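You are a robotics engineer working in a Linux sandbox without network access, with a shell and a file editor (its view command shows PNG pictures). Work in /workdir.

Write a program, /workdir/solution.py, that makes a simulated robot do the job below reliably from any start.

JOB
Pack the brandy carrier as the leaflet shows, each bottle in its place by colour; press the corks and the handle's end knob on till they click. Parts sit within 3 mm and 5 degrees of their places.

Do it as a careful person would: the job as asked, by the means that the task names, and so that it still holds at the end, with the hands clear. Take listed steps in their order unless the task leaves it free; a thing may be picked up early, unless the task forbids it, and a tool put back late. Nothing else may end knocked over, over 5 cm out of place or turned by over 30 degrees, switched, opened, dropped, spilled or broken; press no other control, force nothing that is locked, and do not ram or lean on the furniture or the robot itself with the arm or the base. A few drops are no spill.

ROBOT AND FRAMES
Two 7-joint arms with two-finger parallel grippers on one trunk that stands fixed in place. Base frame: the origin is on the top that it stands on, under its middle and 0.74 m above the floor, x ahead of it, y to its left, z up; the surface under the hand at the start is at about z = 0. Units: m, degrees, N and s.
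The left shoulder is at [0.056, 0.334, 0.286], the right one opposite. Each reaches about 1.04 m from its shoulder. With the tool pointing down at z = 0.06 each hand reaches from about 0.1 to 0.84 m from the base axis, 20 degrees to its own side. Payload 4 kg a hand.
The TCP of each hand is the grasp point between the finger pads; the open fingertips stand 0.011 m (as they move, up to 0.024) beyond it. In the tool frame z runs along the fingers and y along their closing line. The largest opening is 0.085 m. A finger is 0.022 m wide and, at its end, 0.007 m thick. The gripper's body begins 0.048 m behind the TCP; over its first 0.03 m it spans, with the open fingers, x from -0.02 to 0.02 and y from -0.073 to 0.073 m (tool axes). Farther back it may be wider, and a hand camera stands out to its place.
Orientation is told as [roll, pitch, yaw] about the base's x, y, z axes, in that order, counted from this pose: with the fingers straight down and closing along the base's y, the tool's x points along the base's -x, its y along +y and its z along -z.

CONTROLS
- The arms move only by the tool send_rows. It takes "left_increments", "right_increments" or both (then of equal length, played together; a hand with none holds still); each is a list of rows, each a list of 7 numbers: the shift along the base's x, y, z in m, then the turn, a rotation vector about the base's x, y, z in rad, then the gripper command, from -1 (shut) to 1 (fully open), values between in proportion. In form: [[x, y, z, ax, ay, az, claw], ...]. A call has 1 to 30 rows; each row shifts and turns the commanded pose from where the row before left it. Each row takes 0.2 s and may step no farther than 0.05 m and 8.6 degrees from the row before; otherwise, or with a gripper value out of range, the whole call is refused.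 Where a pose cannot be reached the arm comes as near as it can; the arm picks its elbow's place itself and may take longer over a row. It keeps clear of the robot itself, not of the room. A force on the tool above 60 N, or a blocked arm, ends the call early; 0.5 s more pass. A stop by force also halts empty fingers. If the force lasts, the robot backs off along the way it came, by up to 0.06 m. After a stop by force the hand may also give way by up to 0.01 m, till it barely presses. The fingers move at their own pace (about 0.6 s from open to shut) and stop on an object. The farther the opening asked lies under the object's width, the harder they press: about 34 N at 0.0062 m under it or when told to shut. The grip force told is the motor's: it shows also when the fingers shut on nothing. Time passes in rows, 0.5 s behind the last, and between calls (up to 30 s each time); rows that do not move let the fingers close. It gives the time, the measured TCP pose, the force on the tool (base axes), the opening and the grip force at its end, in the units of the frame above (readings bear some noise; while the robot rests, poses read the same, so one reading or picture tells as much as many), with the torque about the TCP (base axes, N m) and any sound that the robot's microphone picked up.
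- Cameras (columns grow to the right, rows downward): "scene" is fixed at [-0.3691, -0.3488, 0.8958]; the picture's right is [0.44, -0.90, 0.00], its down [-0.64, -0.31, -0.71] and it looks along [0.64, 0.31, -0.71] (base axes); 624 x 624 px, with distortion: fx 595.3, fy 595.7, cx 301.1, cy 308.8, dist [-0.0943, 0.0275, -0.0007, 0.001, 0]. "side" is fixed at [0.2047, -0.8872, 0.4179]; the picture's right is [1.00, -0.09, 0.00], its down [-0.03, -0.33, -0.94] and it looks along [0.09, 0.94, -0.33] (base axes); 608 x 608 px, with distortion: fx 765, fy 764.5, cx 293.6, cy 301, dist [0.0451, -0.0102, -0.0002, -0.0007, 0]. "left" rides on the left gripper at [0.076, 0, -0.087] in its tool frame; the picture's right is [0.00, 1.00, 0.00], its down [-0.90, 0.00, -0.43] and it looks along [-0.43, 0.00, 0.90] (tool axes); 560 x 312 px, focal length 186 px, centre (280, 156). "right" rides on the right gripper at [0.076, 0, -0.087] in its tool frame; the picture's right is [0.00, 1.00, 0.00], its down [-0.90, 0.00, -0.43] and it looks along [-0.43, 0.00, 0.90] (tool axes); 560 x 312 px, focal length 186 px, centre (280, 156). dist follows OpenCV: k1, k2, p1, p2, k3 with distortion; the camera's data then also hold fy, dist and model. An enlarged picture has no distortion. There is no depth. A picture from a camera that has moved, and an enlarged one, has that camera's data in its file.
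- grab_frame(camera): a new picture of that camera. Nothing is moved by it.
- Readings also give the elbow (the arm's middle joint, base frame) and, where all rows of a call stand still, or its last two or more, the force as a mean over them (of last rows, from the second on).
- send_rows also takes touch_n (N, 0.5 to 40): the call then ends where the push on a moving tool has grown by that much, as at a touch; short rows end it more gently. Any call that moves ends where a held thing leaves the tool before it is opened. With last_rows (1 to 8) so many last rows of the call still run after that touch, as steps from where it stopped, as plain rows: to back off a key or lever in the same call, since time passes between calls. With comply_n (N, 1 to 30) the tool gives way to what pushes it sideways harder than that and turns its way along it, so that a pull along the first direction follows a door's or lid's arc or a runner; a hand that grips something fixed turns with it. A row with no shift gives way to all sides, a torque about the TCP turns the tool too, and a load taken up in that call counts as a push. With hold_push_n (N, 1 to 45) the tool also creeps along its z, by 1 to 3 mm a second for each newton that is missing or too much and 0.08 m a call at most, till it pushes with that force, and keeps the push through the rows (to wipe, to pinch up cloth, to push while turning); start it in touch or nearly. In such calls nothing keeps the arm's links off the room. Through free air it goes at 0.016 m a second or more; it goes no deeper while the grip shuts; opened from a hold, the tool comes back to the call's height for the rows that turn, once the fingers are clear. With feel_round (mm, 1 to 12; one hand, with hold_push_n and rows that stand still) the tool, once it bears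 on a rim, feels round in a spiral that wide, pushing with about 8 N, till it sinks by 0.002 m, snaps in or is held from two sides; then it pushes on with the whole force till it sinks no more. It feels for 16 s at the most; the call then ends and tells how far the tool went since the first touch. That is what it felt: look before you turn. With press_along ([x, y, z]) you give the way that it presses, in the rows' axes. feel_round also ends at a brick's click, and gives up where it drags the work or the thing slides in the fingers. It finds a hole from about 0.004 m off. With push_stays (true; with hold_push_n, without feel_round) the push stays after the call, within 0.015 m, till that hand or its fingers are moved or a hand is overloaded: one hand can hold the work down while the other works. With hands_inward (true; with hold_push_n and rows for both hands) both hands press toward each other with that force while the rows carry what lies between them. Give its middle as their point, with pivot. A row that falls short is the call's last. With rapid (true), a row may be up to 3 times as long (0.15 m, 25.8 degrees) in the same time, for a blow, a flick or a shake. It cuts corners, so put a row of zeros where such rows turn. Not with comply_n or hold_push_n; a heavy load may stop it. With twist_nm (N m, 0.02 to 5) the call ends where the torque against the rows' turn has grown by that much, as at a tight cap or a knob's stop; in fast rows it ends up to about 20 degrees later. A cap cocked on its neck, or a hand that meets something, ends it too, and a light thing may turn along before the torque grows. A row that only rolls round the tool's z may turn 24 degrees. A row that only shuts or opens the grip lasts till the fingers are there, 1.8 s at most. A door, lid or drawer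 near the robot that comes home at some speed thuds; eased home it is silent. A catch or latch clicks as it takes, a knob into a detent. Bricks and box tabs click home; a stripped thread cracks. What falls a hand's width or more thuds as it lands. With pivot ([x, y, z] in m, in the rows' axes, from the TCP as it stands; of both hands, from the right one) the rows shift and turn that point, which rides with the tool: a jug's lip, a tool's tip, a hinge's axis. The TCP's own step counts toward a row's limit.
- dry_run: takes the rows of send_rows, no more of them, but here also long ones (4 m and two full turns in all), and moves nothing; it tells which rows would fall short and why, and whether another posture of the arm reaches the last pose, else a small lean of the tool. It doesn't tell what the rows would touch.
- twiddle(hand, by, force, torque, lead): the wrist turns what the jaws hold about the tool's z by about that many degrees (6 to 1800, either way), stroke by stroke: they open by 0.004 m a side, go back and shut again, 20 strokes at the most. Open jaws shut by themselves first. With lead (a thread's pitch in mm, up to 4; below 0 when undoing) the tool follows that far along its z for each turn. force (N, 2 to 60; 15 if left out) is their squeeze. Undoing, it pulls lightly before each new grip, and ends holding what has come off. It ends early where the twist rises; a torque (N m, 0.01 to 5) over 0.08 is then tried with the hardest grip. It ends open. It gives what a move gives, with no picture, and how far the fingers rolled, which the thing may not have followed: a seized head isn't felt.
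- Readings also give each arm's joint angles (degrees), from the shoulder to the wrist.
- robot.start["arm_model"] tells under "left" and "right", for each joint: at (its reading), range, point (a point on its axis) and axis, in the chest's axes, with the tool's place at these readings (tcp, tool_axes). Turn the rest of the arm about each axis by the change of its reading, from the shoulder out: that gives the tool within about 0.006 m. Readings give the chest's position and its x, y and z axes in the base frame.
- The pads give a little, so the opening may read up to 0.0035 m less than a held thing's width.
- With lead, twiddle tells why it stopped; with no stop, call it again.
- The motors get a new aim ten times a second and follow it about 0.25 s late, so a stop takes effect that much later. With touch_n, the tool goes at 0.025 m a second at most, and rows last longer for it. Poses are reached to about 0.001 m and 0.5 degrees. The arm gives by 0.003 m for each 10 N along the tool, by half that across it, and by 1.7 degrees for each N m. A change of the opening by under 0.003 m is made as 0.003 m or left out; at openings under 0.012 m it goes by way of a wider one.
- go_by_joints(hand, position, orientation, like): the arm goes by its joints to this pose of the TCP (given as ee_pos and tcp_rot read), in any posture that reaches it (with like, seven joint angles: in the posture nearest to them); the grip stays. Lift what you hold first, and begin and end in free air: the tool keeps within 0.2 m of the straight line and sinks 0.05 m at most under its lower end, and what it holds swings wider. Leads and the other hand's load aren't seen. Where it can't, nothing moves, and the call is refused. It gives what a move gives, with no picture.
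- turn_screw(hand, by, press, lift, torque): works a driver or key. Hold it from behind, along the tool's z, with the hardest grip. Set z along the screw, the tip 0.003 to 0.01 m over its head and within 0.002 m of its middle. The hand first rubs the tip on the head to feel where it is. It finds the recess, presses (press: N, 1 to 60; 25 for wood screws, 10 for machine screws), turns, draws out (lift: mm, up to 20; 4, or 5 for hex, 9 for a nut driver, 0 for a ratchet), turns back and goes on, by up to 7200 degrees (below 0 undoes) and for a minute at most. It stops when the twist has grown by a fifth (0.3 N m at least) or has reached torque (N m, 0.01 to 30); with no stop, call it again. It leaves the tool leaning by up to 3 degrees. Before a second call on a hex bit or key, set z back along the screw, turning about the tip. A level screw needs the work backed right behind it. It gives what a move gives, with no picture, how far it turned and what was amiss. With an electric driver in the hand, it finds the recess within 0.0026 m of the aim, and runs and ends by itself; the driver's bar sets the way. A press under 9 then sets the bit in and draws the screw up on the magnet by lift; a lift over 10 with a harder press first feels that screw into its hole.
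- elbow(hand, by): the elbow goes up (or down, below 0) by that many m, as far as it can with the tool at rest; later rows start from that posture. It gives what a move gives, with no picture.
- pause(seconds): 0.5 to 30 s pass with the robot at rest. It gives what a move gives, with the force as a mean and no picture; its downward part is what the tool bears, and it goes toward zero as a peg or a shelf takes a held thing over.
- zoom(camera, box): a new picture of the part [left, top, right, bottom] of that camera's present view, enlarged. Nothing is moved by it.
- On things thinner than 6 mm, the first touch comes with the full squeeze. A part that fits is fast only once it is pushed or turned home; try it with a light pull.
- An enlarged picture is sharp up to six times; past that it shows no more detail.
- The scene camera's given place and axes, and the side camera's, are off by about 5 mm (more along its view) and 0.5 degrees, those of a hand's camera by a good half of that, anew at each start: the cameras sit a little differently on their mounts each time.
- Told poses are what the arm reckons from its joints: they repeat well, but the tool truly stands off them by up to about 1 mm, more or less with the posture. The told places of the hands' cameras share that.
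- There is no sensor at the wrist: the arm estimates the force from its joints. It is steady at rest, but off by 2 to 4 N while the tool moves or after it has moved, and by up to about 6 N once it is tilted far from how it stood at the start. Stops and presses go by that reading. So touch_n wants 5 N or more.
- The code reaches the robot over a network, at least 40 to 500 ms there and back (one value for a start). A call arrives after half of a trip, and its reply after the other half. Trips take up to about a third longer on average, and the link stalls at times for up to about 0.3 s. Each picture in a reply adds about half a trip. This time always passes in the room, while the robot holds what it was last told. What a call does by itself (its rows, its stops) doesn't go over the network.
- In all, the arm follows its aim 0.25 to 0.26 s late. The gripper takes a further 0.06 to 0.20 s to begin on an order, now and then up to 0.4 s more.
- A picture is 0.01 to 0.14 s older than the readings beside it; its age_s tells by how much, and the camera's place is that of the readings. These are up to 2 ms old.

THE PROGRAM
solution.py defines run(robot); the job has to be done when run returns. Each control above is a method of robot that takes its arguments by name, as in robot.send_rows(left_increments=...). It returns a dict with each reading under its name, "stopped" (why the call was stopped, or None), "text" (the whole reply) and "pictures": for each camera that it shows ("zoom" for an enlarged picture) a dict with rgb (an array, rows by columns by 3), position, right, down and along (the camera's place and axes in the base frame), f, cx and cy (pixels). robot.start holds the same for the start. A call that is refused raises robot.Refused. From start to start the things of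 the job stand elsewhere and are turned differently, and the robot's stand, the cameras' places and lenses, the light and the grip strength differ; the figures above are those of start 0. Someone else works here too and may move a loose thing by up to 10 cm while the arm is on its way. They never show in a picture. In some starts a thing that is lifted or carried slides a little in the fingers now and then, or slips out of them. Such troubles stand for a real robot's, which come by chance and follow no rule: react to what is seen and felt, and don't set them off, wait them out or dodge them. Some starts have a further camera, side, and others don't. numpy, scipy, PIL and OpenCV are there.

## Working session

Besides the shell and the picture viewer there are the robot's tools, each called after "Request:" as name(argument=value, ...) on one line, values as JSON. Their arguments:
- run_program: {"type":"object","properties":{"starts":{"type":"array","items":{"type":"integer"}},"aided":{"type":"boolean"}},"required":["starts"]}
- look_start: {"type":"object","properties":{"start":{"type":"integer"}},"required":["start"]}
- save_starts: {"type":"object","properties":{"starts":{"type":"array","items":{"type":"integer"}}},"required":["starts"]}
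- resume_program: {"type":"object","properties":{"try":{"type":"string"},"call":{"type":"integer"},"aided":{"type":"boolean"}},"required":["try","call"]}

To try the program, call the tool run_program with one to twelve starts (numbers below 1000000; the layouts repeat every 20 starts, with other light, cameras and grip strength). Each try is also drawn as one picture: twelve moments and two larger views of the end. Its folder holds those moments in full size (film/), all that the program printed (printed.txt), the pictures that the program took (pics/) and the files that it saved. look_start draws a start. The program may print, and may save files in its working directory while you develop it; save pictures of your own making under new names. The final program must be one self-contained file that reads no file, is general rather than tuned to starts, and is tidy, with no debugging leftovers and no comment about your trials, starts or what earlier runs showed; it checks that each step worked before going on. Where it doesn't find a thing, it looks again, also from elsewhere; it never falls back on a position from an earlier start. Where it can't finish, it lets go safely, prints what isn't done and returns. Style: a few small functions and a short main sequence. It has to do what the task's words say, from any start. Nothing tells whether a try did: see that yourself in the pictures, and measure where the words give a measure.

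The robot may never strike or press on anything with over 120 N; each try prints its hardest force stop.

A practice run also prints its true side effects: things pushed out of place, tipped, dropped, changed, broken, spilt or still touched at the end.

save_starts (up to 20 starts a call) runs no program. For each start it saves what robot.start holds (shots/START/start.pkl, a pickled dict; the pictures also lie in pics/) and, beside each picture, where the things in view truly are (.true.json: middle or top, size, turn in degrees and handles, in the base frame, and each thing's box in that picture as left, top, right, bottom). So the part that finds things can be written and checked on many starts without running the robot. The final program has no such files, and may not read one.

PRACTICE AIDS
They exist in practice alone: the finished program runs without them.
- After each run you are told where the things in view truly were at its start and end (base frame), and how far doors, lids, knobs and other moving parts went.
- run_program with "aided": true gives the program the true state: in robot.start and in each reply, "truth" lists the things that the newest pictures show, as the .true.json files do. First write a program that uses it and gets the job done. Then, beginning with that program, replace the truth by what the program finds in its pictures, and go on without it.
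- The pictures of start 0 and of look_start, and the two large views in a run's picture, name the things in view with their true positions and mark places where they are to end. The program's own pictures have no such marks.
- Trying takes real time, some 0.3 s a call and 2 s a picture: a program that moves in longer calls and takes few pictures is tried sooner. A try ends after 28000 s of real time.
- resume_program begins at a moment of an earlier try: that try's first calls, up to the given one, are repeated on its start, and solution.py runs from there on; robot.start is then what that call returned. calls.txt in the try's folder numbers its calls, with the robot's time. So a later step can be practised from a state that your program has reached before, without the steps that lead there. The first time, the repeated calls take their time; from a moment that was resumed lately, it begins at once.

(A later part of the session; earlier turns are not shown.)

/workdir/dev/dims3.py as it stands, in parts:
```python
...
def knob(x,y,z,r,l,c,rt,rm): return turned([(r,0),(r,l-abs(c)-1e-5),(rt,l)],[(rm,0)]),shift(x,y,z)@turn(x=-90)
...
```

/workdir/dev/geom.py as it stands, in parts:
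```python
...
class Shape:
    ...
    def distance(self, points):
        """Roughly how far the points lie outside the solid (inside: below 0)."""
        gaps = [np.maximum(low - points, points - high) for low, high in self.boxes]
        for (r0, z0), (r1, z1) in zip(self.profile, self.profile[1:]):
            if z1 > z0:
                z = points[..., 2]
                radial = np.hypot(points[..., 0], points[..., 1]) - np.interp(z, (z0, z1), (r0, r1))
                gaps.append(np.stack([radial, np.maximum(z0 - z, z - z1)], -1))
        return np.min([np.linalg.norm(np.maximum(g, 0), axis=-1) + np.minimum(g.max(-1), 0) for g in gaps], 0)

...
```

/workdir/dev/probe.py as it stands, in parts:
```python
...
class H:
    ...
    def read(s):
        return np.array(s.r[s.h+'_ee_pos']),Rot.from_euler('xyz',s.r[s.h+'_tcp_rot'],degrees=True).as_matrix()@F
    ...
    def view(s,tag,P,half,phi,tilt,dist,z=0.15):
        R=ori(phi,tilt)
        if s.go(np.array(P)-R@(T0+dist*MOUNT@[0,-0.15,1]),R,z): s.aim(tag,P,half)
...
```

View /workdir/tmp/m.png

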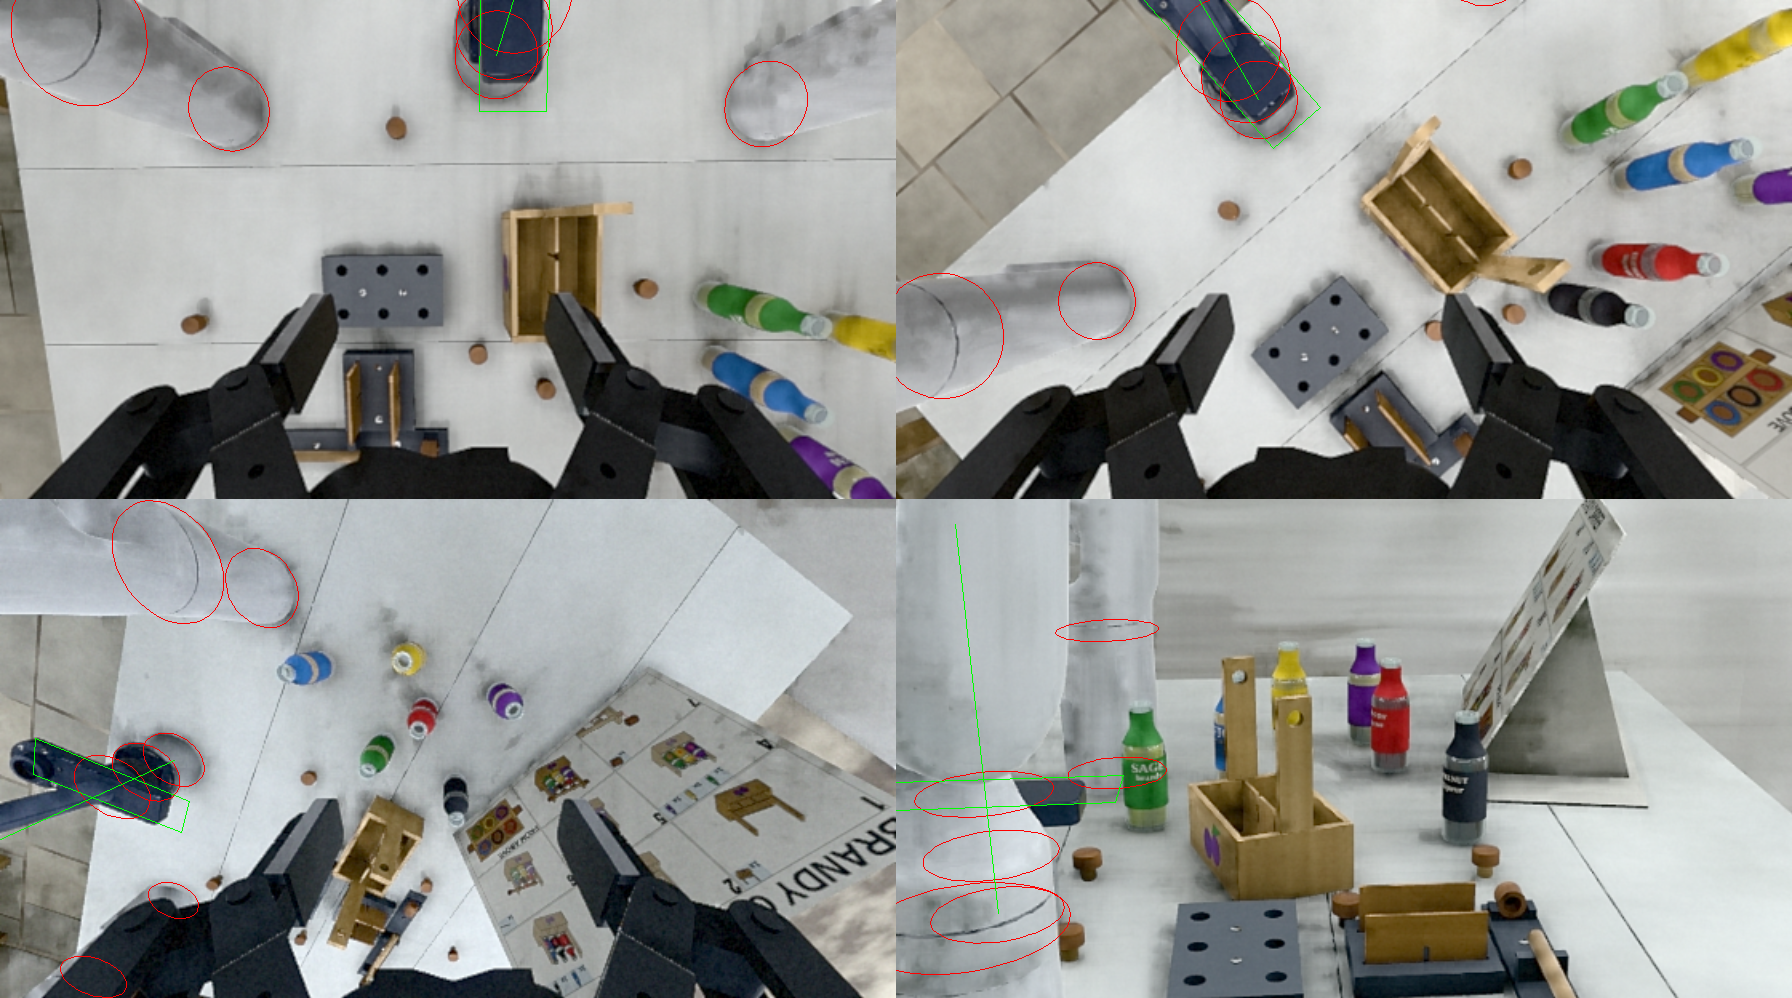

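```bash
mkdir -p /workdir/src && cd /workdir/src && cat > p1_geometry.py <<'EOF'
"""Packs the brandy carrier: divider cards, bottles, corks, handle rod and end knob.

Lengths are in mm and angles in degrees; a pose is a 4 x 4 matrix. Things are found by their
colours in views from above, and placed exactly by fitting their outlines to enlarged pictures.
"""
import itertools

import cv2
import numpy as np
from scipy.optimize import least_squares
from scipy.spatial.transform import Rotation


class Trouble(Exception):
    """A step did not go as planned."""


# ---------------------------------------------------------------- poses


def shift(x=0.0, y=0.0, z=0.0):
    pose = np.eye(4)
    pose[:3, 3] = x, y, z
    return pose


def turn(x=0.0, y=0.0, z=0.0):
    """The pose turned by this rotation vector."""
    pose = np.eye(4)
    pose[:3, :3] = cv2.Rodrigues(np.radians([x, y, z]).astype(float))[0]
    return pose


def nudge(six):
    """The pose for a shift and a rotation vector."""
    return shift(*six[:3]) @ turn(*six[3:])


def difference(start, end):
    """The shift and the rotation vector, in base axes, that lead from one pose to the other."""
    rotation = Rotation.from_matrix(end[:3, :3] @ start[:3, :3].T)
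    return np.r_[end[:3, 3] - start[:3, 3], rotation.as_rotvec(degrees=True)]


def apply(pose, points):
    return np.asarray(points) @ pose[:3, :3].T + pose[:3, 3]


def inverse(pose):
    return np.linalg.inv(pose)


def length(vectors):
    return np.linalg.norm(vectors, axis=-1)


def unit(vectors):
    return vectors / (length(vectors)[..., None] + 1e-9)


def bearing(vector):
    return np.degrees(np.arctan2(vector[1], vector[0]))


def wrap(angle):
    return (angle + 180) % 360 - 180


def pointing(heading, tilt=0.0):
    """The tool pointing down, its camera toward heading; with tilt the fingers lead that way."""
    return turn(z=heading) @ turn(x=180) @ turn(y=tilt)


# ---------------------------------------------------------------- shapes


def span(x, y, z):
    """A box, as its lowest and highest corner, from its ranges; a single r stands for -r..r."""
    return np.array([(-r, r) if np.isscalar(r) else sorted(r) for r in (x, y, z)], float).T


def grid(*axes):
    return np.array(list(itertools.product(*axes)), float)


def ring(radius, z, count=32):
    angles = np.linspace(0, 2 * np.pi, count + 1)
    return np.c_[radius * np.cos(angles), radius * np.sin(angles), np.full(count + 1, z)]


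def rectangle(x, y, z):
    (x0, y0, _), (x1, y1, _) = span(x, y, 0)
    return np.array([[x0, y0, z], [x1, y0, z], [x1, y1, z], [x0, y1, z], [x0, y0, z]])


def frame(x, y, z):
    """The edges of a box."""
    low, high = (rectangle(x, y, level) for level in z)
    return [low, high, *np.stack([low[:4], high[:4]], axis=1)]


class Shape:
    """A solid of boxes and of a profile [(radius, z), ...] turned about z.
    Its edges (polylines) and its colours ({colour: points}) show a camera where it is."""

    def __init__(self, boxes=(), profile=(), edges=(), colours=None):
        self.boxes, self.edges, self.colours = list(boxes), list(edges), colours
        self.cones = [(low, high) for low, high in zip(profile, profile[1:]) if high[1] > low[1]]
        corners = np.concatenate(self.boxes + [span(r, r, (z, z)) for r, z in profile])
        self.bounds = np.array([corners.min(axis=0), corners.max(axis=0)])

    def distance(self, points):
        """Roughly how far the points lie outside the solid (inside: below 0)."""
        gaps = [np.maximum(low - points, points - high) for low, high in self.boxes]
        radius, z = length(points[:, :2]), points[:, 2]
        for (r0, z0), (r1, z1) in self.cones:
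            gaps.append(np.c_[radius - np.interp(z, (z0, z1), (r0, r1)), np.maximum(z0 - z, z - z1)])
        return np.min([length(np.maximum(gap, 0)) + np.minimum(gap.max(axis=1), 0) for gap in gaps], axis=0)

    def skin(self, spacing):
        """Points all over the surface."""
        points = []
        for low, high in self.boxes:
            block = grid(*(np.linspace(a, b, int((b - a) / spacing) + 2) for a, b in zip(low, high)))
            points.append(block[((block == low) | (block == high)).any(axis=1)])
        for low, high in self.cones:
            for radius, z in np.linspace(low, high, int((high[1] - low[1]) / spacing) + 2):
                points.append(ring(radius, z, int(2 * np.pi * radius / spacing) + 4))
        return np.concatenate(points)

    def outline(self, eye):
        """Points on the edges and on the contours seen from eye, and the lines' directions there."""
        lines = list(self.edges)
        for (r0, z0), (r1, z1) in self.cones:
            cosine = (r0 + (r1 - r0) * (eye[2] - z0) / (z1 - z0)) / length(eye[:2])
            for side in (-1, 1) if abs(cosine) < 1 else ():
                spin = turn(z=bearing(eye) + side * np.degrees(np.arccos(cosine)))
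                lines.append(apply(spin, [[r0, 0, z0], [r1, 0, z1]]))
        spacing = np.clip(length(self.bounds[1] - self.bounds[0]) / 60, 0.8, 3)
        pieces = [np.linspace(a, b, int(length(b - a) / spacing) + 2)
                  for line in lines for a, b in zip(line, line[1:])]
        starts, ends = np.concatenate([p[:-1] for p in pieces]), np.concatenate([p[1:] for p in pieces])
        return (starts + ends) / 2, unit(ends - starts)


class Thing:
    """A shape that stands somewhere."""

    def __init__(self, shape, pose):
        self.shape, self.pose = shape, pose

    def distance(self, points, most):
        """How far the points lie from the thing, told up to `most`."""
        local = apply(inverse(self.pose), points)
        near = ((local > self.shape.bounds[0] - most) & (local < self.shape.bounds[1] + most)).all(axis=-1)
        gaps = np.full(near.shape, float(most))
        if near.any():
            gaps[near] = np.minimum(self.shape.distance(local[near]), most)
        return gaps
EOF
cat > p2_models.py <<'EOF'


# ---------------------------------------------------------------- the parts, the room and the hand

FLOOR, RIM, POST_TOP, HOLE = 8, 58, 169, 152    # heights in the carrier; its plum logo faces -y
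SIDES = (-1, 1)

CARRIER = Shape(
    boxes=[span(74, 49.4, (0, FLOOR)), span(66, 1.5, (0, RIM))]
    + [span(74, (43.5 * s, 49.4 * s), (0, RIM)) for s in SIDES]
    + [span((66 * s, 74 * s), 49.4, (0, RIM)) for s in SIDES]
    + [span((66 * s, 74 * s), 14, (0, POST_TOP)) for s in SIDES],
    edges=frame(74, 49.4, (0, RIM)) + [rectangle(66, 43.5, RIM), rectangle(66, 1.5, RIM)]
    + [edge for s in SIDES for edge in frame((66 * s, 74 * s), 14, (RIM, POST_TOP))[1:]]
    + [apply(shift(z=HOLE) @ turn(y=90), ring(6.7, x, 20)) for x in (-74, -66, 66, 74)],
    colours={"wood": np.r_[grid((-66, -22, 22, 66), (-43, 0, 43), (8, 52)), grid((-70, 70), (0,), (90, 125, 160))]})
CARD = Shape(boxes=[span(43, 1.5, (0, 50))], edges=frame(43, 1.5, (0, 50)),
             colours={"wood": grid((-35, -20, 0, 20, 35), (0,), (25, 35, 45))})
BOTTLE = Shape(profile=[(20, 0), (20.2, 22), (20.2, 70), (20, 77), (18.5, 82), (10.7, 96.5), (10.6, 118)],
               edges=[ring(20.2, 22), ring(20.2, 70), ring(18.5, 82), ring(10.7, 112), ring(10.6, 118)])
CORK = Shape(profile=[(6.5, 0), (6.5, 13), (12, 13), (12, 25)], edges=[ring(12, 13), ring(12, 25)],
             colours={"brown": np.r_[ring(7, 19, 6), [[0, 0, 14], [0, 0, 24]]]})
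KNOB = Shape(profile=[(11, 0), (11, 19), (8, 22)], edges=[ring(11, 0), ring(7.5, 0), ring(11, 19), ring(8, 22)],
             colours={"brown": np.r_[ring(6, 5, 6), ring(6, 16, 6)]})
ROD = Shape(profile=[(8, 0), (11, 3), (11, 20), (6, 20), (6, 179), (4.4, 181)],
            edges=[ring(8, 0), ring(11, 3), ring(11, 20), ring(6, 179, 16), ring(4.4, 181, 16)],
            colours={"brown": ring(5, 10, 4), "wood": grid((0,), (0,), range(30, 180, 12))})

# The fixed rail that offers rod and knob, the stand of the cards and the plate beside them.
RACK = Shape(
    boxes=[span(19, (-85, 185), (0, 8)), span(19, (-58, -48), (0, 24)), span(19, (60, 70), (0, 24)),
           span(19, (155, 173), (0, 21)), span((-133, -30), (55, 145), (0, 20)),
           span((-257, -171), (42, 178), (0, 18))],
    colours={"dark": np.r_[grid((-14, 14), range(-70, 180, 30), (8,)), grid((-120, -45), (100,), (20,)),
                           grid((-250, -214, -178), (48, 85, 135, 172), (18,))],
             "wood": np.r_[grid((0,), range(-60, 90, 20), (26,)), grid((-110, -81, -52), (75, 125), (45,))]})
LEAFLET_LEAN = turn(y=30)
LEAFLET = Shape(boxes=[span((0, 150), 212, (-5, 298))],
                colours={"wood": np.r_[grid((0,), (-175, -150, -120, -92), (16, 44, 72)),
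                                       grid((0,), (140, 2, -134), (112, 202)), [[0, 2, 30]]]})

SHOULDER = np.array([60, 330, 286])
ROOM = [Thing(Shape(boxes=[span(2000, 2000, (-100, 0))]), shift()),
        Thing(Shape(boxes=[span((-145, 75), 34, (70, 120))], profile=[(52, 0), (52, 100), (24, 100), (24, 900)]), shift()),
        *(Thing(Shape(profile=[(50, 0), (50, 200), (75, 200), (75, 340)]), shift(60, 330 * s)) for s in SIDES)]

# The hand camera's nominal place in the tool frame, and edges of the open hand in its view.
CAMERA = shift(76.2, 0.1, -86.7) @ turn(y=-25.48) @ turn(z=90)
HAND_EDGES = np.array([
    [[-10.8, 42.5, -24.5], [-10.7, 42.5, 3.5]], [[-5, 42.5, 11.2], [5, 42.5, 11.2]],
    [[10.5, 45, 8.5], [10.5, 49.3, 8.5]], [[11, 44.5, -26], [11, 48.3, -26]],
    [[11.15, 49, -22], [11.15, 49, -2]], [[7.1, 55.85, -21], [7.15, 55.8, -11]],
    [[-20.5, 46.95, -25.95], [-19.7, 37.45, -37.15]], [[9.6, 8.2, -47.65], [9.6, 14.4, -47.65]],
    [[10, 6.65, -48.2], [10, 0.85, -49.8]], [[10.5, 15.3, -49.25], [10.5, 15.35, -51.5]]])
OPEN_HAND = Shape(boxes=[span(1, 1, 1)], edges=[*HAND_EDGES, *HAND_EDGES * [1, -1, 1]])
WRIST = Shape(boxes=[span(20, 38, (-80, -48)), span((66, 100), 16, (-118, -84)), span((30, 80), 8, (-135, -105)),
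                     span((0, 82), 47, (-185, -140)), span((-62, -30), 25, (-138, -88))],
              profile=[(48, -340), (48, -140), (42, -135), (40, -75)])


def fingertip(opening):
    """How far the fingertips stand beyond the TCP."""
    return min(np.sqrt(57.2 ** 2 - (opening / 2 - 4.9) ** 2) - 32, 24.5)


def fingers(opening):
    """The two fingers with their links, in the tool frame."""
    half, tip = opening / 2, fingertip(opening)
    sections = [(11, 0, 7, -38, 0), (7.5, 0, 13.5, -38, -17), (20, 1, 14, -60, -39), (14, 7, 31, -115, -42)]
    return Shape(boxes=[span(x, (s * (half + y0), s * (half + y1)), (tip + z0, tip + z1))
                        for x, y0, y1, z0, z1 in sections for s in SIDES])
EOF
cat > p3_vision.py <<'EOF'


# ---------------------------------------------------------------- fitting outlines to pictures


class View:
    """A picture with the pose of its camera and the hand that may hide part of it."""

    def __init__(self, picture, pose, hand=()):
        self.rgb, self.pose, self.hand = picture["rgb"], pose, list(hand)
        self.focal, self.centre = picture["f"], np.array([picture["cx"], picture["cy"]]) - 0.5
        self.size = np.array(self.rgb.shape[1::-1])
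        self.lab = cv2.cvtColor(self.rgb.astype(np.float32) / 255, cv2.COLOR_RGB2Lab)

    def pixels(self, points):
        local = apply(inverse(self.pose), points)
        return self.centre + self.focal * local[..., :2] / np.maximum(local[..., 2:], 1)

    def shows(self, points, things):
        """Which points lie in the picture, with none of the things in front of them."""
        pixels = self.pixels(points)
        shown = ((pixels > 2) & (pixels < self.size - 3)).all(axis=1)
        rays = points[:, None] + unit(self.pose[:3, 3] - points)[:, None] * np.arange(1.5, 200, 2)[:, None]
        rays = np.where(length(rays - self.pose[:3, 3])[..., None] > 45, rays, rays[:, :1])
        for thing in things:
            shown[shown] = (thing.distance(rays[shown], 0) > -0.2).all(axis=1)
        return shown


def sample(image, pixels):
    return cv2.remap(image, pixels.astype(np.float32), None, cv2.INTER_LINEAR)


class Trace:
    """The visible outline of a thing in one view, and the picture's edges near it."""

    def __init__(self, view, thing, others):
        points, directions = thing.shape.outline(apply(inverse(thing.pose), view.pose[:3, 3]))
        shown = view.shows(apply(thing.pose, points), [thing, *others, *view.hand])
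        self.view, self.points, self.directions = view, points[shown], directions[shown]
        depth = length(apply(thing.pose, self.points) - view.pose[:3, 3])
        self.scale = np.median(depth) / view.focal if shown.any() else 1    # mm a pixel

    def project(self, pose):
        return self.view.pixels(apply(pose, self.points))

    def normals(self, pose):
        along = self.view.pixels(apply(pose, self.points + 0.1 * self.directions)) - self.project(pose)
        return unit(along[:, ::-1] * [1, -1])

    def match(self, pose, changes, blur):
        """How well the outline lies on edges after each of these small changes of pose."""
        pixels, normals = self.project(pose), self.normals(pose).astype(np.float32)
        slopes = np.array([self.project(pose @ nudge(step)) - pixels for step in np.eye(6)])
        sigma = max(blur / self.scale, 1)
        image = cv2.GaussianBlur(self.view.lab, (0, 0), sigma)
        down, right = (2.5 * sigma * part for part in np.gradient(image, axis=(0, 1)))
        tensor = np.dstack([(right * right).sum(2), 2 * (right * down).sum(2), (down * down).sum(2)])
        found = sample(tensor, pixels + np.tensordot(changes, slopes, 1))
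        across = np.einsum("kni,ni->kn", found, normals[:, [0, 0, 1]] * normals[:, [0, 1, 1]])
        contrast = np.sqrt(np.maximum(across, 0))
        return (contrast / (contrast + 20)).sum(axis=1)

    def latch(self, pose, window):
        """Notes the sharpest edge within `window` of each point."""
        pixels, self.across = self.project(pose), self.normals(pose)
        reach = int(window / self.scale) + 2
        steps = np.arange(-reach - 1, reach + 2)
        strips = sample(cv2.GaussianBlur(self.view.lab, (0, 0), 0.9),
                        pixels[:, None] + self.across[:, None] * steps[:, None])
        contrast = length(strips[:, 2:] - strips[:, :-2])
        before, peak, after = contrast[:, :-2], contrast[:, 1:-1], contrast[:, 2:]
        rating = peak * ((peak >= before) & (peak > after)) * (1 - 0.6 * (steps[2:-2] / reach) ** 2)
        best = np.arange(len(pixels)), rating.argmax(axis=1)
        fraction = (before - after)[best] / np.minimum(2 * (before + after - 2 * peak)[best], -1e-6)
        self.edges = pixels + self.across * (steps[2:-2][best[1]] + np.clip(fraction, -0.5, 0.5))[:, None]
        self.found = rating[best] > 2.5

    def misses(self, pose):
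        """How far the points are from their edges, in mm."""
        return (((self.project(pose) - self.edges) * self.across).sum(axis=1) * self.scale)[self.found]


def fit(thing, views, freedom, others=()):
    """The pose near thing.pose that lays its outline on the views' edges, and the share that does.
    The rows of freedom are the changes of pose (in the thing's axes) that it may have undergone."""
    def pose_for(amounts):
        return thing.pose @ nudge(amounts @ freedom)

    def trace(amounts):
        traces = [Trace(view, Thing(thing.shape, pose_for(amounts)), others) for view in views]
        return [trace for trace in traces if len(trace.points) > 8]

    random, amounts = np.random.default_rng(0), np.zeros(len(freedom))
    traces, reach = trace(amounts), max(np.abs(freedom[:, :3]).max(), 2)
    for share in (1, 0.4, 0.15) if traces else ():
        tries = share * random.uniform(-1, 1, (2500, len(freedom))) * random.uniform(0.4, 1, (2500, 1))
        score = sum(trace.match(pose_for(amounts), tries @ freedom, share * reach / 5) for trace in traces)
        amounts = amounts + tries[np.argmax(score * (1 - 0.02 * length(amounts + tries) ** 2))]
    traces = trace(amounts)
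    if not traces:
        return thing.pose, 0
    count = sum(len(trace.points) for trace in traces)

    def residuals(values):
        misses = np.concatenate([trace.misses(pose_for(values)) for trace in traces]) / 0.25
        return np.r_[misses / (1 + misses ** 2) ** 0.35 * np.sqrt(80 / count), 2 * values]

    for window in (1.2, 0.8, 0.5):
        for trace in traces:
            trace.latch(pose_for(amounts), window)
        amounts = least_squares(residuals, amounts, max_nfev=8).x
    hits = sum((np.abs(t.misses(pose_for(amounts))) < 0.2 + 0.5 * t.scale).sum() for t in traces)
    return pose_for(amounts), hits / count
EOF
cat > /workdir/dev/dbg.py <<'EOF'
import sys,pickle,json,glob,time
def load(parts):
    g={}
    for p in parts: exec(compile(open(glob.glob(f'/workdir/src/{p}_*.py')[0]).read(),p,'exec'),g)
    return g
EOF
cd /workdir && cat > tmp/a.py <<'EOF'
import sys; sys.path.insert(0,'dev')
from dbg import *
globals().update(load(['p1','p2','p3']))
np.set_printoptions(precision=2,suppress=True,linewidth=200)
print(CAMERA)
M=pickle.load(open('tmp/mounts.pkl','rb'))
for s in (0,2,4,7):
    S=pickle.load(open(f'runs/007_start{s}/shots.pkl','rb'))
    for h in ('left','right'):
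        V=[View(c,np.eye(4)) for c in S if c['hand']==h and c['tag']=='fingers']
        for vs in ([V[0]],[V[1]],V):
            t=time.time(); p,q=fit(Thing(OPEN_HAND,inverse(CAMERA)),vs,np.diag([9,9,9,1,1,1.]))
            p2,q2=fit(Thing(OPEN_HAND,p),vs,np.diag([3,3,3,1.5,1.5,1.5]))
            f=lambda p:difference(np.eye(4),inverse(CAMERA)@inverse(p))-M[s,h][:6]
            print(s,h,f(p),round(q,2),f(p2),round(q2,2),round(time.time()-t,2))
EOF
python tmp/a.py
```

```text
[[  0.    -0.9   -0.43  76.2 ]
 [  1.     0.     0.     0.1 ]
 [  0.    -0.43   0.9  -86.7 ]
 [  0.     0.     0.     1.  ]]
0 left [ 0.08 -0.09 -0.   -0.05 -0.02  0.02] 0.85 [ 0.07 -0.1  -0.   -0.06 -0.02  0.02] 0.85 0.21
0 left [-0.02 -0.1  -0.02 -0.05 -0.01 -0.01] 0.85 [-0.04 -0.1  -0.02 -0.05 -0.   -0.01] 0.85 0.2
0 left [ 0.02 -0.1  -0.01 -0.05 -0.01  0.  ] 0.85 [ 0.02 -0.1  -0.01 -0.05 -0.01  0.  ] 0.85 0.38
0 right [-0.03 -0.19  0.02 -0.11 -0.01 -0.02] 0.86 [-0.01 -0.29  0.03 -0.17 -0.01 -0.02] 0.85 0.19
0 right [ 0.02 -0.09 -0.01 -0.03 -0.   -0.  ] 0.86 [ 0.04 -0.15 -0.   -0.07 -0.01  0.  ] 0.86 0.19
0 right [-0.   -0.14  0.   -0.07 -0.   -0.01] 0.86 [ 0.02 -0.21  0.01 -0.12 -0.01 -0.01] 0.85 0.36
2 left [ 0.13 -0.2   0.01 -0.12 -0.06  0.02] 0.88 [ 0.08 -0.21  0.02 -0.13 -0.04  0.01] 0.88 0.19
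2 left [ 0.12 -0.17  0.01 -0.1  -0.05  0.03] 0.83 [ 0.07 -0.19  0.02 -0.11 -0.03  0.01] 0.83 0.18
2 left [ 0.12 -0.19  0.01 -0.11 -0.05  0.02] 0.86 [ 0.06 -0.2   0.02 -0.12 -0.03  0.01] 0.85 0.34
2 right [ 0.02  0.1  -0.04  0.07 -0.02 -0.02] 0.88 [ 0.05  0.13 -0.05  0.09 -0.04 -0.02] 0.89 0.2
2 right [ 0.02 -0.03 -0.01 -0.   -0.    0.01] 0.88 [ 0.02 -0.02 -0.01  0.   -0.    0.01] 0.87 0.19
2 right [ 0.03  0.04 -0.03  0.04 -0.01 -0.  ] 0.88 [ 0.04  0.06 -0.03  0.05 -0.02 -0.  ] 0.88 0.37
4 left [ 0.15 -0.63  0.06 -0.41 -0.04  0.07] 0.89 [ 0.09 -0.64  0.06 -0.42 -0.02  0.05] 0.89 0.18
4 left [ 0.09 -0.54  0.03 -0.33 -0.03  0.03] 0.84 [ 0.05 -0.87  0.07 -0.55  0.01  0.05] 0.85 0.18
4 left [ 0.12 -0.63  0.05 -0.4  -0.03  0.05] 0.86 [ 0.07 -0.66  0.05 -0.42 -0.01  0.04] 0.86 0.34
4 right [ 0.07 -0.12 -0.01 -0.07 -0.03  0.  ] 0.86 [ 0.09 -0.06 -0.02 -0.03 -0.05  0.01] 0.86 0.17
4 right [ 0.02 -0.17 -0.01 -0.09 -0.02 -0.02] 0.86 [ 0.02 -0.15 -0.01 -0.08 -0.03 -0.02] 0.86 0.18
4 right [ 0.03 -0.15 -0.01 -0.08 -0.02 -0.01] 0.86 [ 0.07 -0.1  -0.01 -0.06 -0.04 -0.01] 0.86 0.34
7 left [ 0.4   0.04 -0.04  0.03 -0.15  0.08] 0.89 [ 0.36  0.01 -0.03  0.01 -0.14  0.07] 0.89 0.19
7 left [ 0.39  0.21 -0.07  0.16 -0.18  0.07] 0.91 [ 0.34  0.14 -0.06  0.11 -0.15  0.05] 0.92 0.19
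7 left [ 0.38  0.12 -0.05  0.09 -0.16  0.07] 0.9 [ 0.29  0.09 -0.05  0.07 -0.12  0.05] 0.91 0.36
7 right [ 0.02 -0.01 -0.03 -0.   -0.01 -0.  ] 1.0 [ 0.02 -0.01 -0.03 -0.   -0.01 -0.  ] 1.0 0.2
7 right [-0.08 -0.07 -0.   -0.02  0.04  0.  ] 0.98 [-0.08 -0.07 -0.   -0.02  0.04 -0.  ] 0.98 0.21
7 right [-0.02 -0.04 -0.01 -0.01  0.01  0.  ] 0.99 [-0.03 -0.05 -0.01 -0.02  0.01 -0.  ] 0.99 0.39
```

```bash
cd /workdir/src && python - <<'EOF'
s=open('p3_vision.py').read()
s=s.replace('def fit(thing, views, freedom, others=()):','def fit(thing, views, freedom, others=(), tolerance=0.2):')
s=s.replace('for trace in traces]) / 0.25','for trace in traces]) / tolerance')
open('p3_vision.py','w').write(s)
EOF
cat > p5_arm.py <<'EOF'


# ---------------------------------------------------------------- the arms

UPPER_ARM, FOREARM, HAND = 420.8, 314.3, 309.7


class Arm:
    """One arm with its gripper and its hand camera."""

    def __init__(self, robot, side):
        self.robot, self.side, self.sign = robot, side, 1 if side == "left" else -1
        self.shoulder = SHOULDER * [1, self.sign, 1]
        self.rest = shift(260, 490 * self.sign, 380) @ pointing(40 * self.sign, 10)
        self.camera = CAMERA            # where the camera truly sits on the tool
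        self.bias = np.zeros(3)         # the camera's reckoning of the TCP less the arm's
        self.claw, self.held = 1, None  # held: the part in the fingers, in the tool frame
        self.note(robot.start)

    def note(self, reply):
        self.reply, self.opening = reply, 1000 * self.read("grip_width", reply)
        self.pose = shift(*1000 * self.read("ee_pos", reply) + self.bias)
        self.pose[:3, :3] = Rotation.from_euler("xyz", self.read("tcp_rot", reply), degrees=True).as_matrix()
        self.pose = self.pose @ turn(y=180)

    def read(self, name, reply=None):
        return np.array((reply or self.reply)[f"{self.side}_{name}"])

    def hand(self):
        return [Thing(fingers(self.opening), self.pose), Thing(WRIST, self.pose)]

    def posture(self, pose):
        """The elbow's place and the wrist's three angles, with the elbow straight above; None out of reach."""
        wrist = apply(pose, [0, 0, -HAND])
        ray = wrist - self.shoulder
        reach = length(ray)
        if not 270 < reach < 715:
            return None
        rise = np.arcsin(ray[2] / reach) + np.arccos((UPPER_ARM ** 2 + reach ** 2 - FOREARM ** 2) / (2 * UPPER_ARM * reach))
        facing = turn(z=bearing(ray))
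        elbow = self.shoulder + apply(facing, [UPPER_ARM * np.cos(rise), 0, UPPER_ARM * np.sin(rise)])
        forearm, side, x, z = unit(wrist - elbow), facing[:3, 1], pose[:3, 0], pose[:3, 2]
        hinge = unit(np.cross(forearm, z))
        angles = np.degrees([np.arctan2(np.cross(side, hinge) @ forearm, side @ hinge), np.arccos(forearm @ z),
                             np.arctan2(x @ hinge, x @ np.cross(z, hinge))])
        return (elbow, angles) if abs(angles[0]) < 90 and 15 < angles[1] < 111 and abs(angles[2]) < 160 else None

    def strain(self, pose):
        """How awkward the pose is for the arm; infinite out of reach."""
        posture = self.posture(pose)
        if posture is None:
            return np.inf
        reach = length(apply(pose, [0, 0, -HAND]) - self.shoulder)
        return np.sum(((posture[1] - [0, 65, 0]) / [65, 55, 130]) ** 4) + ((reach - 480) / 230) ** 6

    def polar(self, pose):
        """The wrist's bearing and range from the shoulder, the TCP's height, and the tool's heading and tilt."""
        ray = apply(pose, [0, 0, -HAND]) - self.shoulder
        heading, tilt = bearing(pose[:2, 1]) + 90, bearing([-pose[2, 2], pose[2, 0]])
        return np.array([bearing(ray), length(ray[:2]), pose[2, 3], wrap(heading - bearing(ray)), tilt])

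    def arc(self, start, end, height):
        """Level poses at this height that swing round the shoulder from above start to above end."""
        first, last = self.polar(start), self.polar(end)
        poses = []
        for angle, reach, _, heading, tilt in np.linspace(first, last, int(np.max(np.abs(last - first) / [3, 25, 1e9, 7, 6])) + 2):
            pose = shift(*self.shoulder) @ turn(z=angle) @ shift(reach) @ pointing(heading, tilt) @ shift(z=HAND)
            poses.append(shift(z=height - pose[2, 3]) @ pose)
        return poses

    def follow(self, poses, step=35, **options):
        """Moves through the poses in straight rows of `step` at most. Tells why it stopped early, if it did."""
        rows = []
        for start, end in zip([self.pose, *poses], poses):
            change = difference(start, end)
            count = int(max(length(change[:3]) / step, length(change[3:]) / 8)) + 1
            rows += [[*change[:3] / 1000 / count, *np.radians(change[3:]) / count, self.claw]] * count
        for first in range(0, len(rows), 30):
            self.note(self.robot.send_rows(**{f"{self.side}_increments": rows[first:first + 30]}, **options))
            if self.reply["stopped"] or "out of reach" in self.reply["text"]:
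                return self.reply["stopped"] or "out of reach"
        return None

    def grip(self, opening):
        self.claw = min(opening / 42.5 - 1, 1)
        self.follow([self.pose])

    def unwind(self):
        """Goes to the rest pose by the joints, so that the elbow stands straight above again."""
        angles = Rotation.from_matrix((self.rest @ turn(y=180))[:3, :3]).as_euler("xyz", degrees=True)
        self.note(self.robot.go_by_joints(hand=self.side, position=list(self.rest[:3, 3] / 1000),
                                          orientation=list(angles), like=[-40, -15, 0, 110, 0, 75, 0]))

    def view(self, box=None):
        """A new picture from the hand camera, or of a part of its view, enlarged."""
        if box is None:
            picture = self.robot.grab_frame(camera=self.side)["pictures"][self.side]
        else:
            picture = self.robot.zoom(camera=self.side, box=[int(edge) for edge in box])["pictures"]["zoom"]
        told = shift(*1000 * np.array(picture["position"]))
        told[:3, :3] = Rotation.from_matrix(np.c_[picture["right"], picture["down"], picture["along"]]).as_matrix()
        self.pose = told @ inverse(CAMERA)
        self.bias = self.pose[:3, 3] - 1000 * self.read("ee_pos")
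        return View(picture, self.pose @ self.camera, self.hand())

    def look_at(self, thing):
        """A picture enlarged to the thing."""
        local = apply(inverse(self.pose @ self.camera) @ thing.pose, thing.shape.skin(20))
        pixels = np.clip(186.2 * local[:, :2] / np.maximum(local[:, 2:], 1), [-280, -156], [280, 156])
        low, high, full = pixels.min(axis=0) - 14, pixels.max(axis=0) + 14, np.array([280, 156])
        half = full * np.clip(np.max((high - low) / 2 / full), 1 / 6, 1)
        middle = full + np.clip((low + high) / 2, half - full, full - half)
        return self.view(np.r_[middle - half, middle + half])

    def calibrate(self, views):
        """Finds where the camera sits on the tool, from pictures of the open fingers."""
        views = [View(dict(rgb=v.rgb, f=v.focal, cx=v.centre[0] + 0.5, cy=v.centre[1] + 0.5), shift()) for v in views]
        tool = inverse(CAMERA)
        for play in (10, 3):
            tool, share = fit(Thing(OPEN_HAND, tool), views, np.diag([play] * 3 + [0.8] * 3), tolerance=0.04)
        self.camera = inverse(tool)
        return share
EOF
cd /workdir && cat src/p1_*.py src/p2_*.py src/p3_*.py src/p5_*.py - > solution.py <<'EOF'
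import pickle
def run(robot):
    np.set_printoptions(precision=1,suppress=True,linewidth=200)
    arms=[Arm(robot,s) for s in ('left','right')]; out=[]
    for a in arms:
        a.follow([shift(z=380-a.pose[2,3])@a.pose]); a.unwind()
    for a in arms:
        s=a.sign; shots=[]; fing=[]
        for pose in (a.rest,shift(360,280*s,380)@pointing(0,15),shift(340,50*s,380)@pointing(-125*s,15),shift(480,60*s,380)@pointing(-10*s,5)):
            why=a.follow(a.arc(a.pose,pose,380)); shots.append((a.view(),a.pose,a.opening))
            if len(fing)<2: fing.append(a.view([150,167,410,312]))
            p=a.posture(pose)
            print(a.side,why,difference(pose,a.pose),a.bias,a.read('joint angles').round(),p and (p[1].round(),length(p[0]-1000*a.read('elbow')).round()),file=open('log.txt','a'))
        q=a.calibrate(fing); a.follow(a.arc(a.pose,a.rest,380))
        print(a.side,round(q,2),difference(shift(),inverse(CAMERA)@a.camera),a.read('joint angles').round(),a.reply['time'])
        out.append(dict(side=a.side,camera=a.camera,shots=[(v.rgb,p,o) for v,p,o in shots],fing=[(v.rgb,v.focal,v.centre) for v in fing]))
    pickle.dump(out,open('survey.pkl','wb'))
EOF
python tmp/a.py | head -5
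```

```text
[[  0.    -0.9   -0.43  76.2 ]
 [  1.     0.     0.     0.1 ]
 [  0.    -0.43   0.9  -86.7 ]
 [  0.     0.     0.     1.  ]]
0 left [ 0.07 -0.1  -0.   -0.06 -0.02  0.02] 0.85 [ 0.07 -0.09 -0.   -0.06 -0.02  0.02] 0.85 0.21
```

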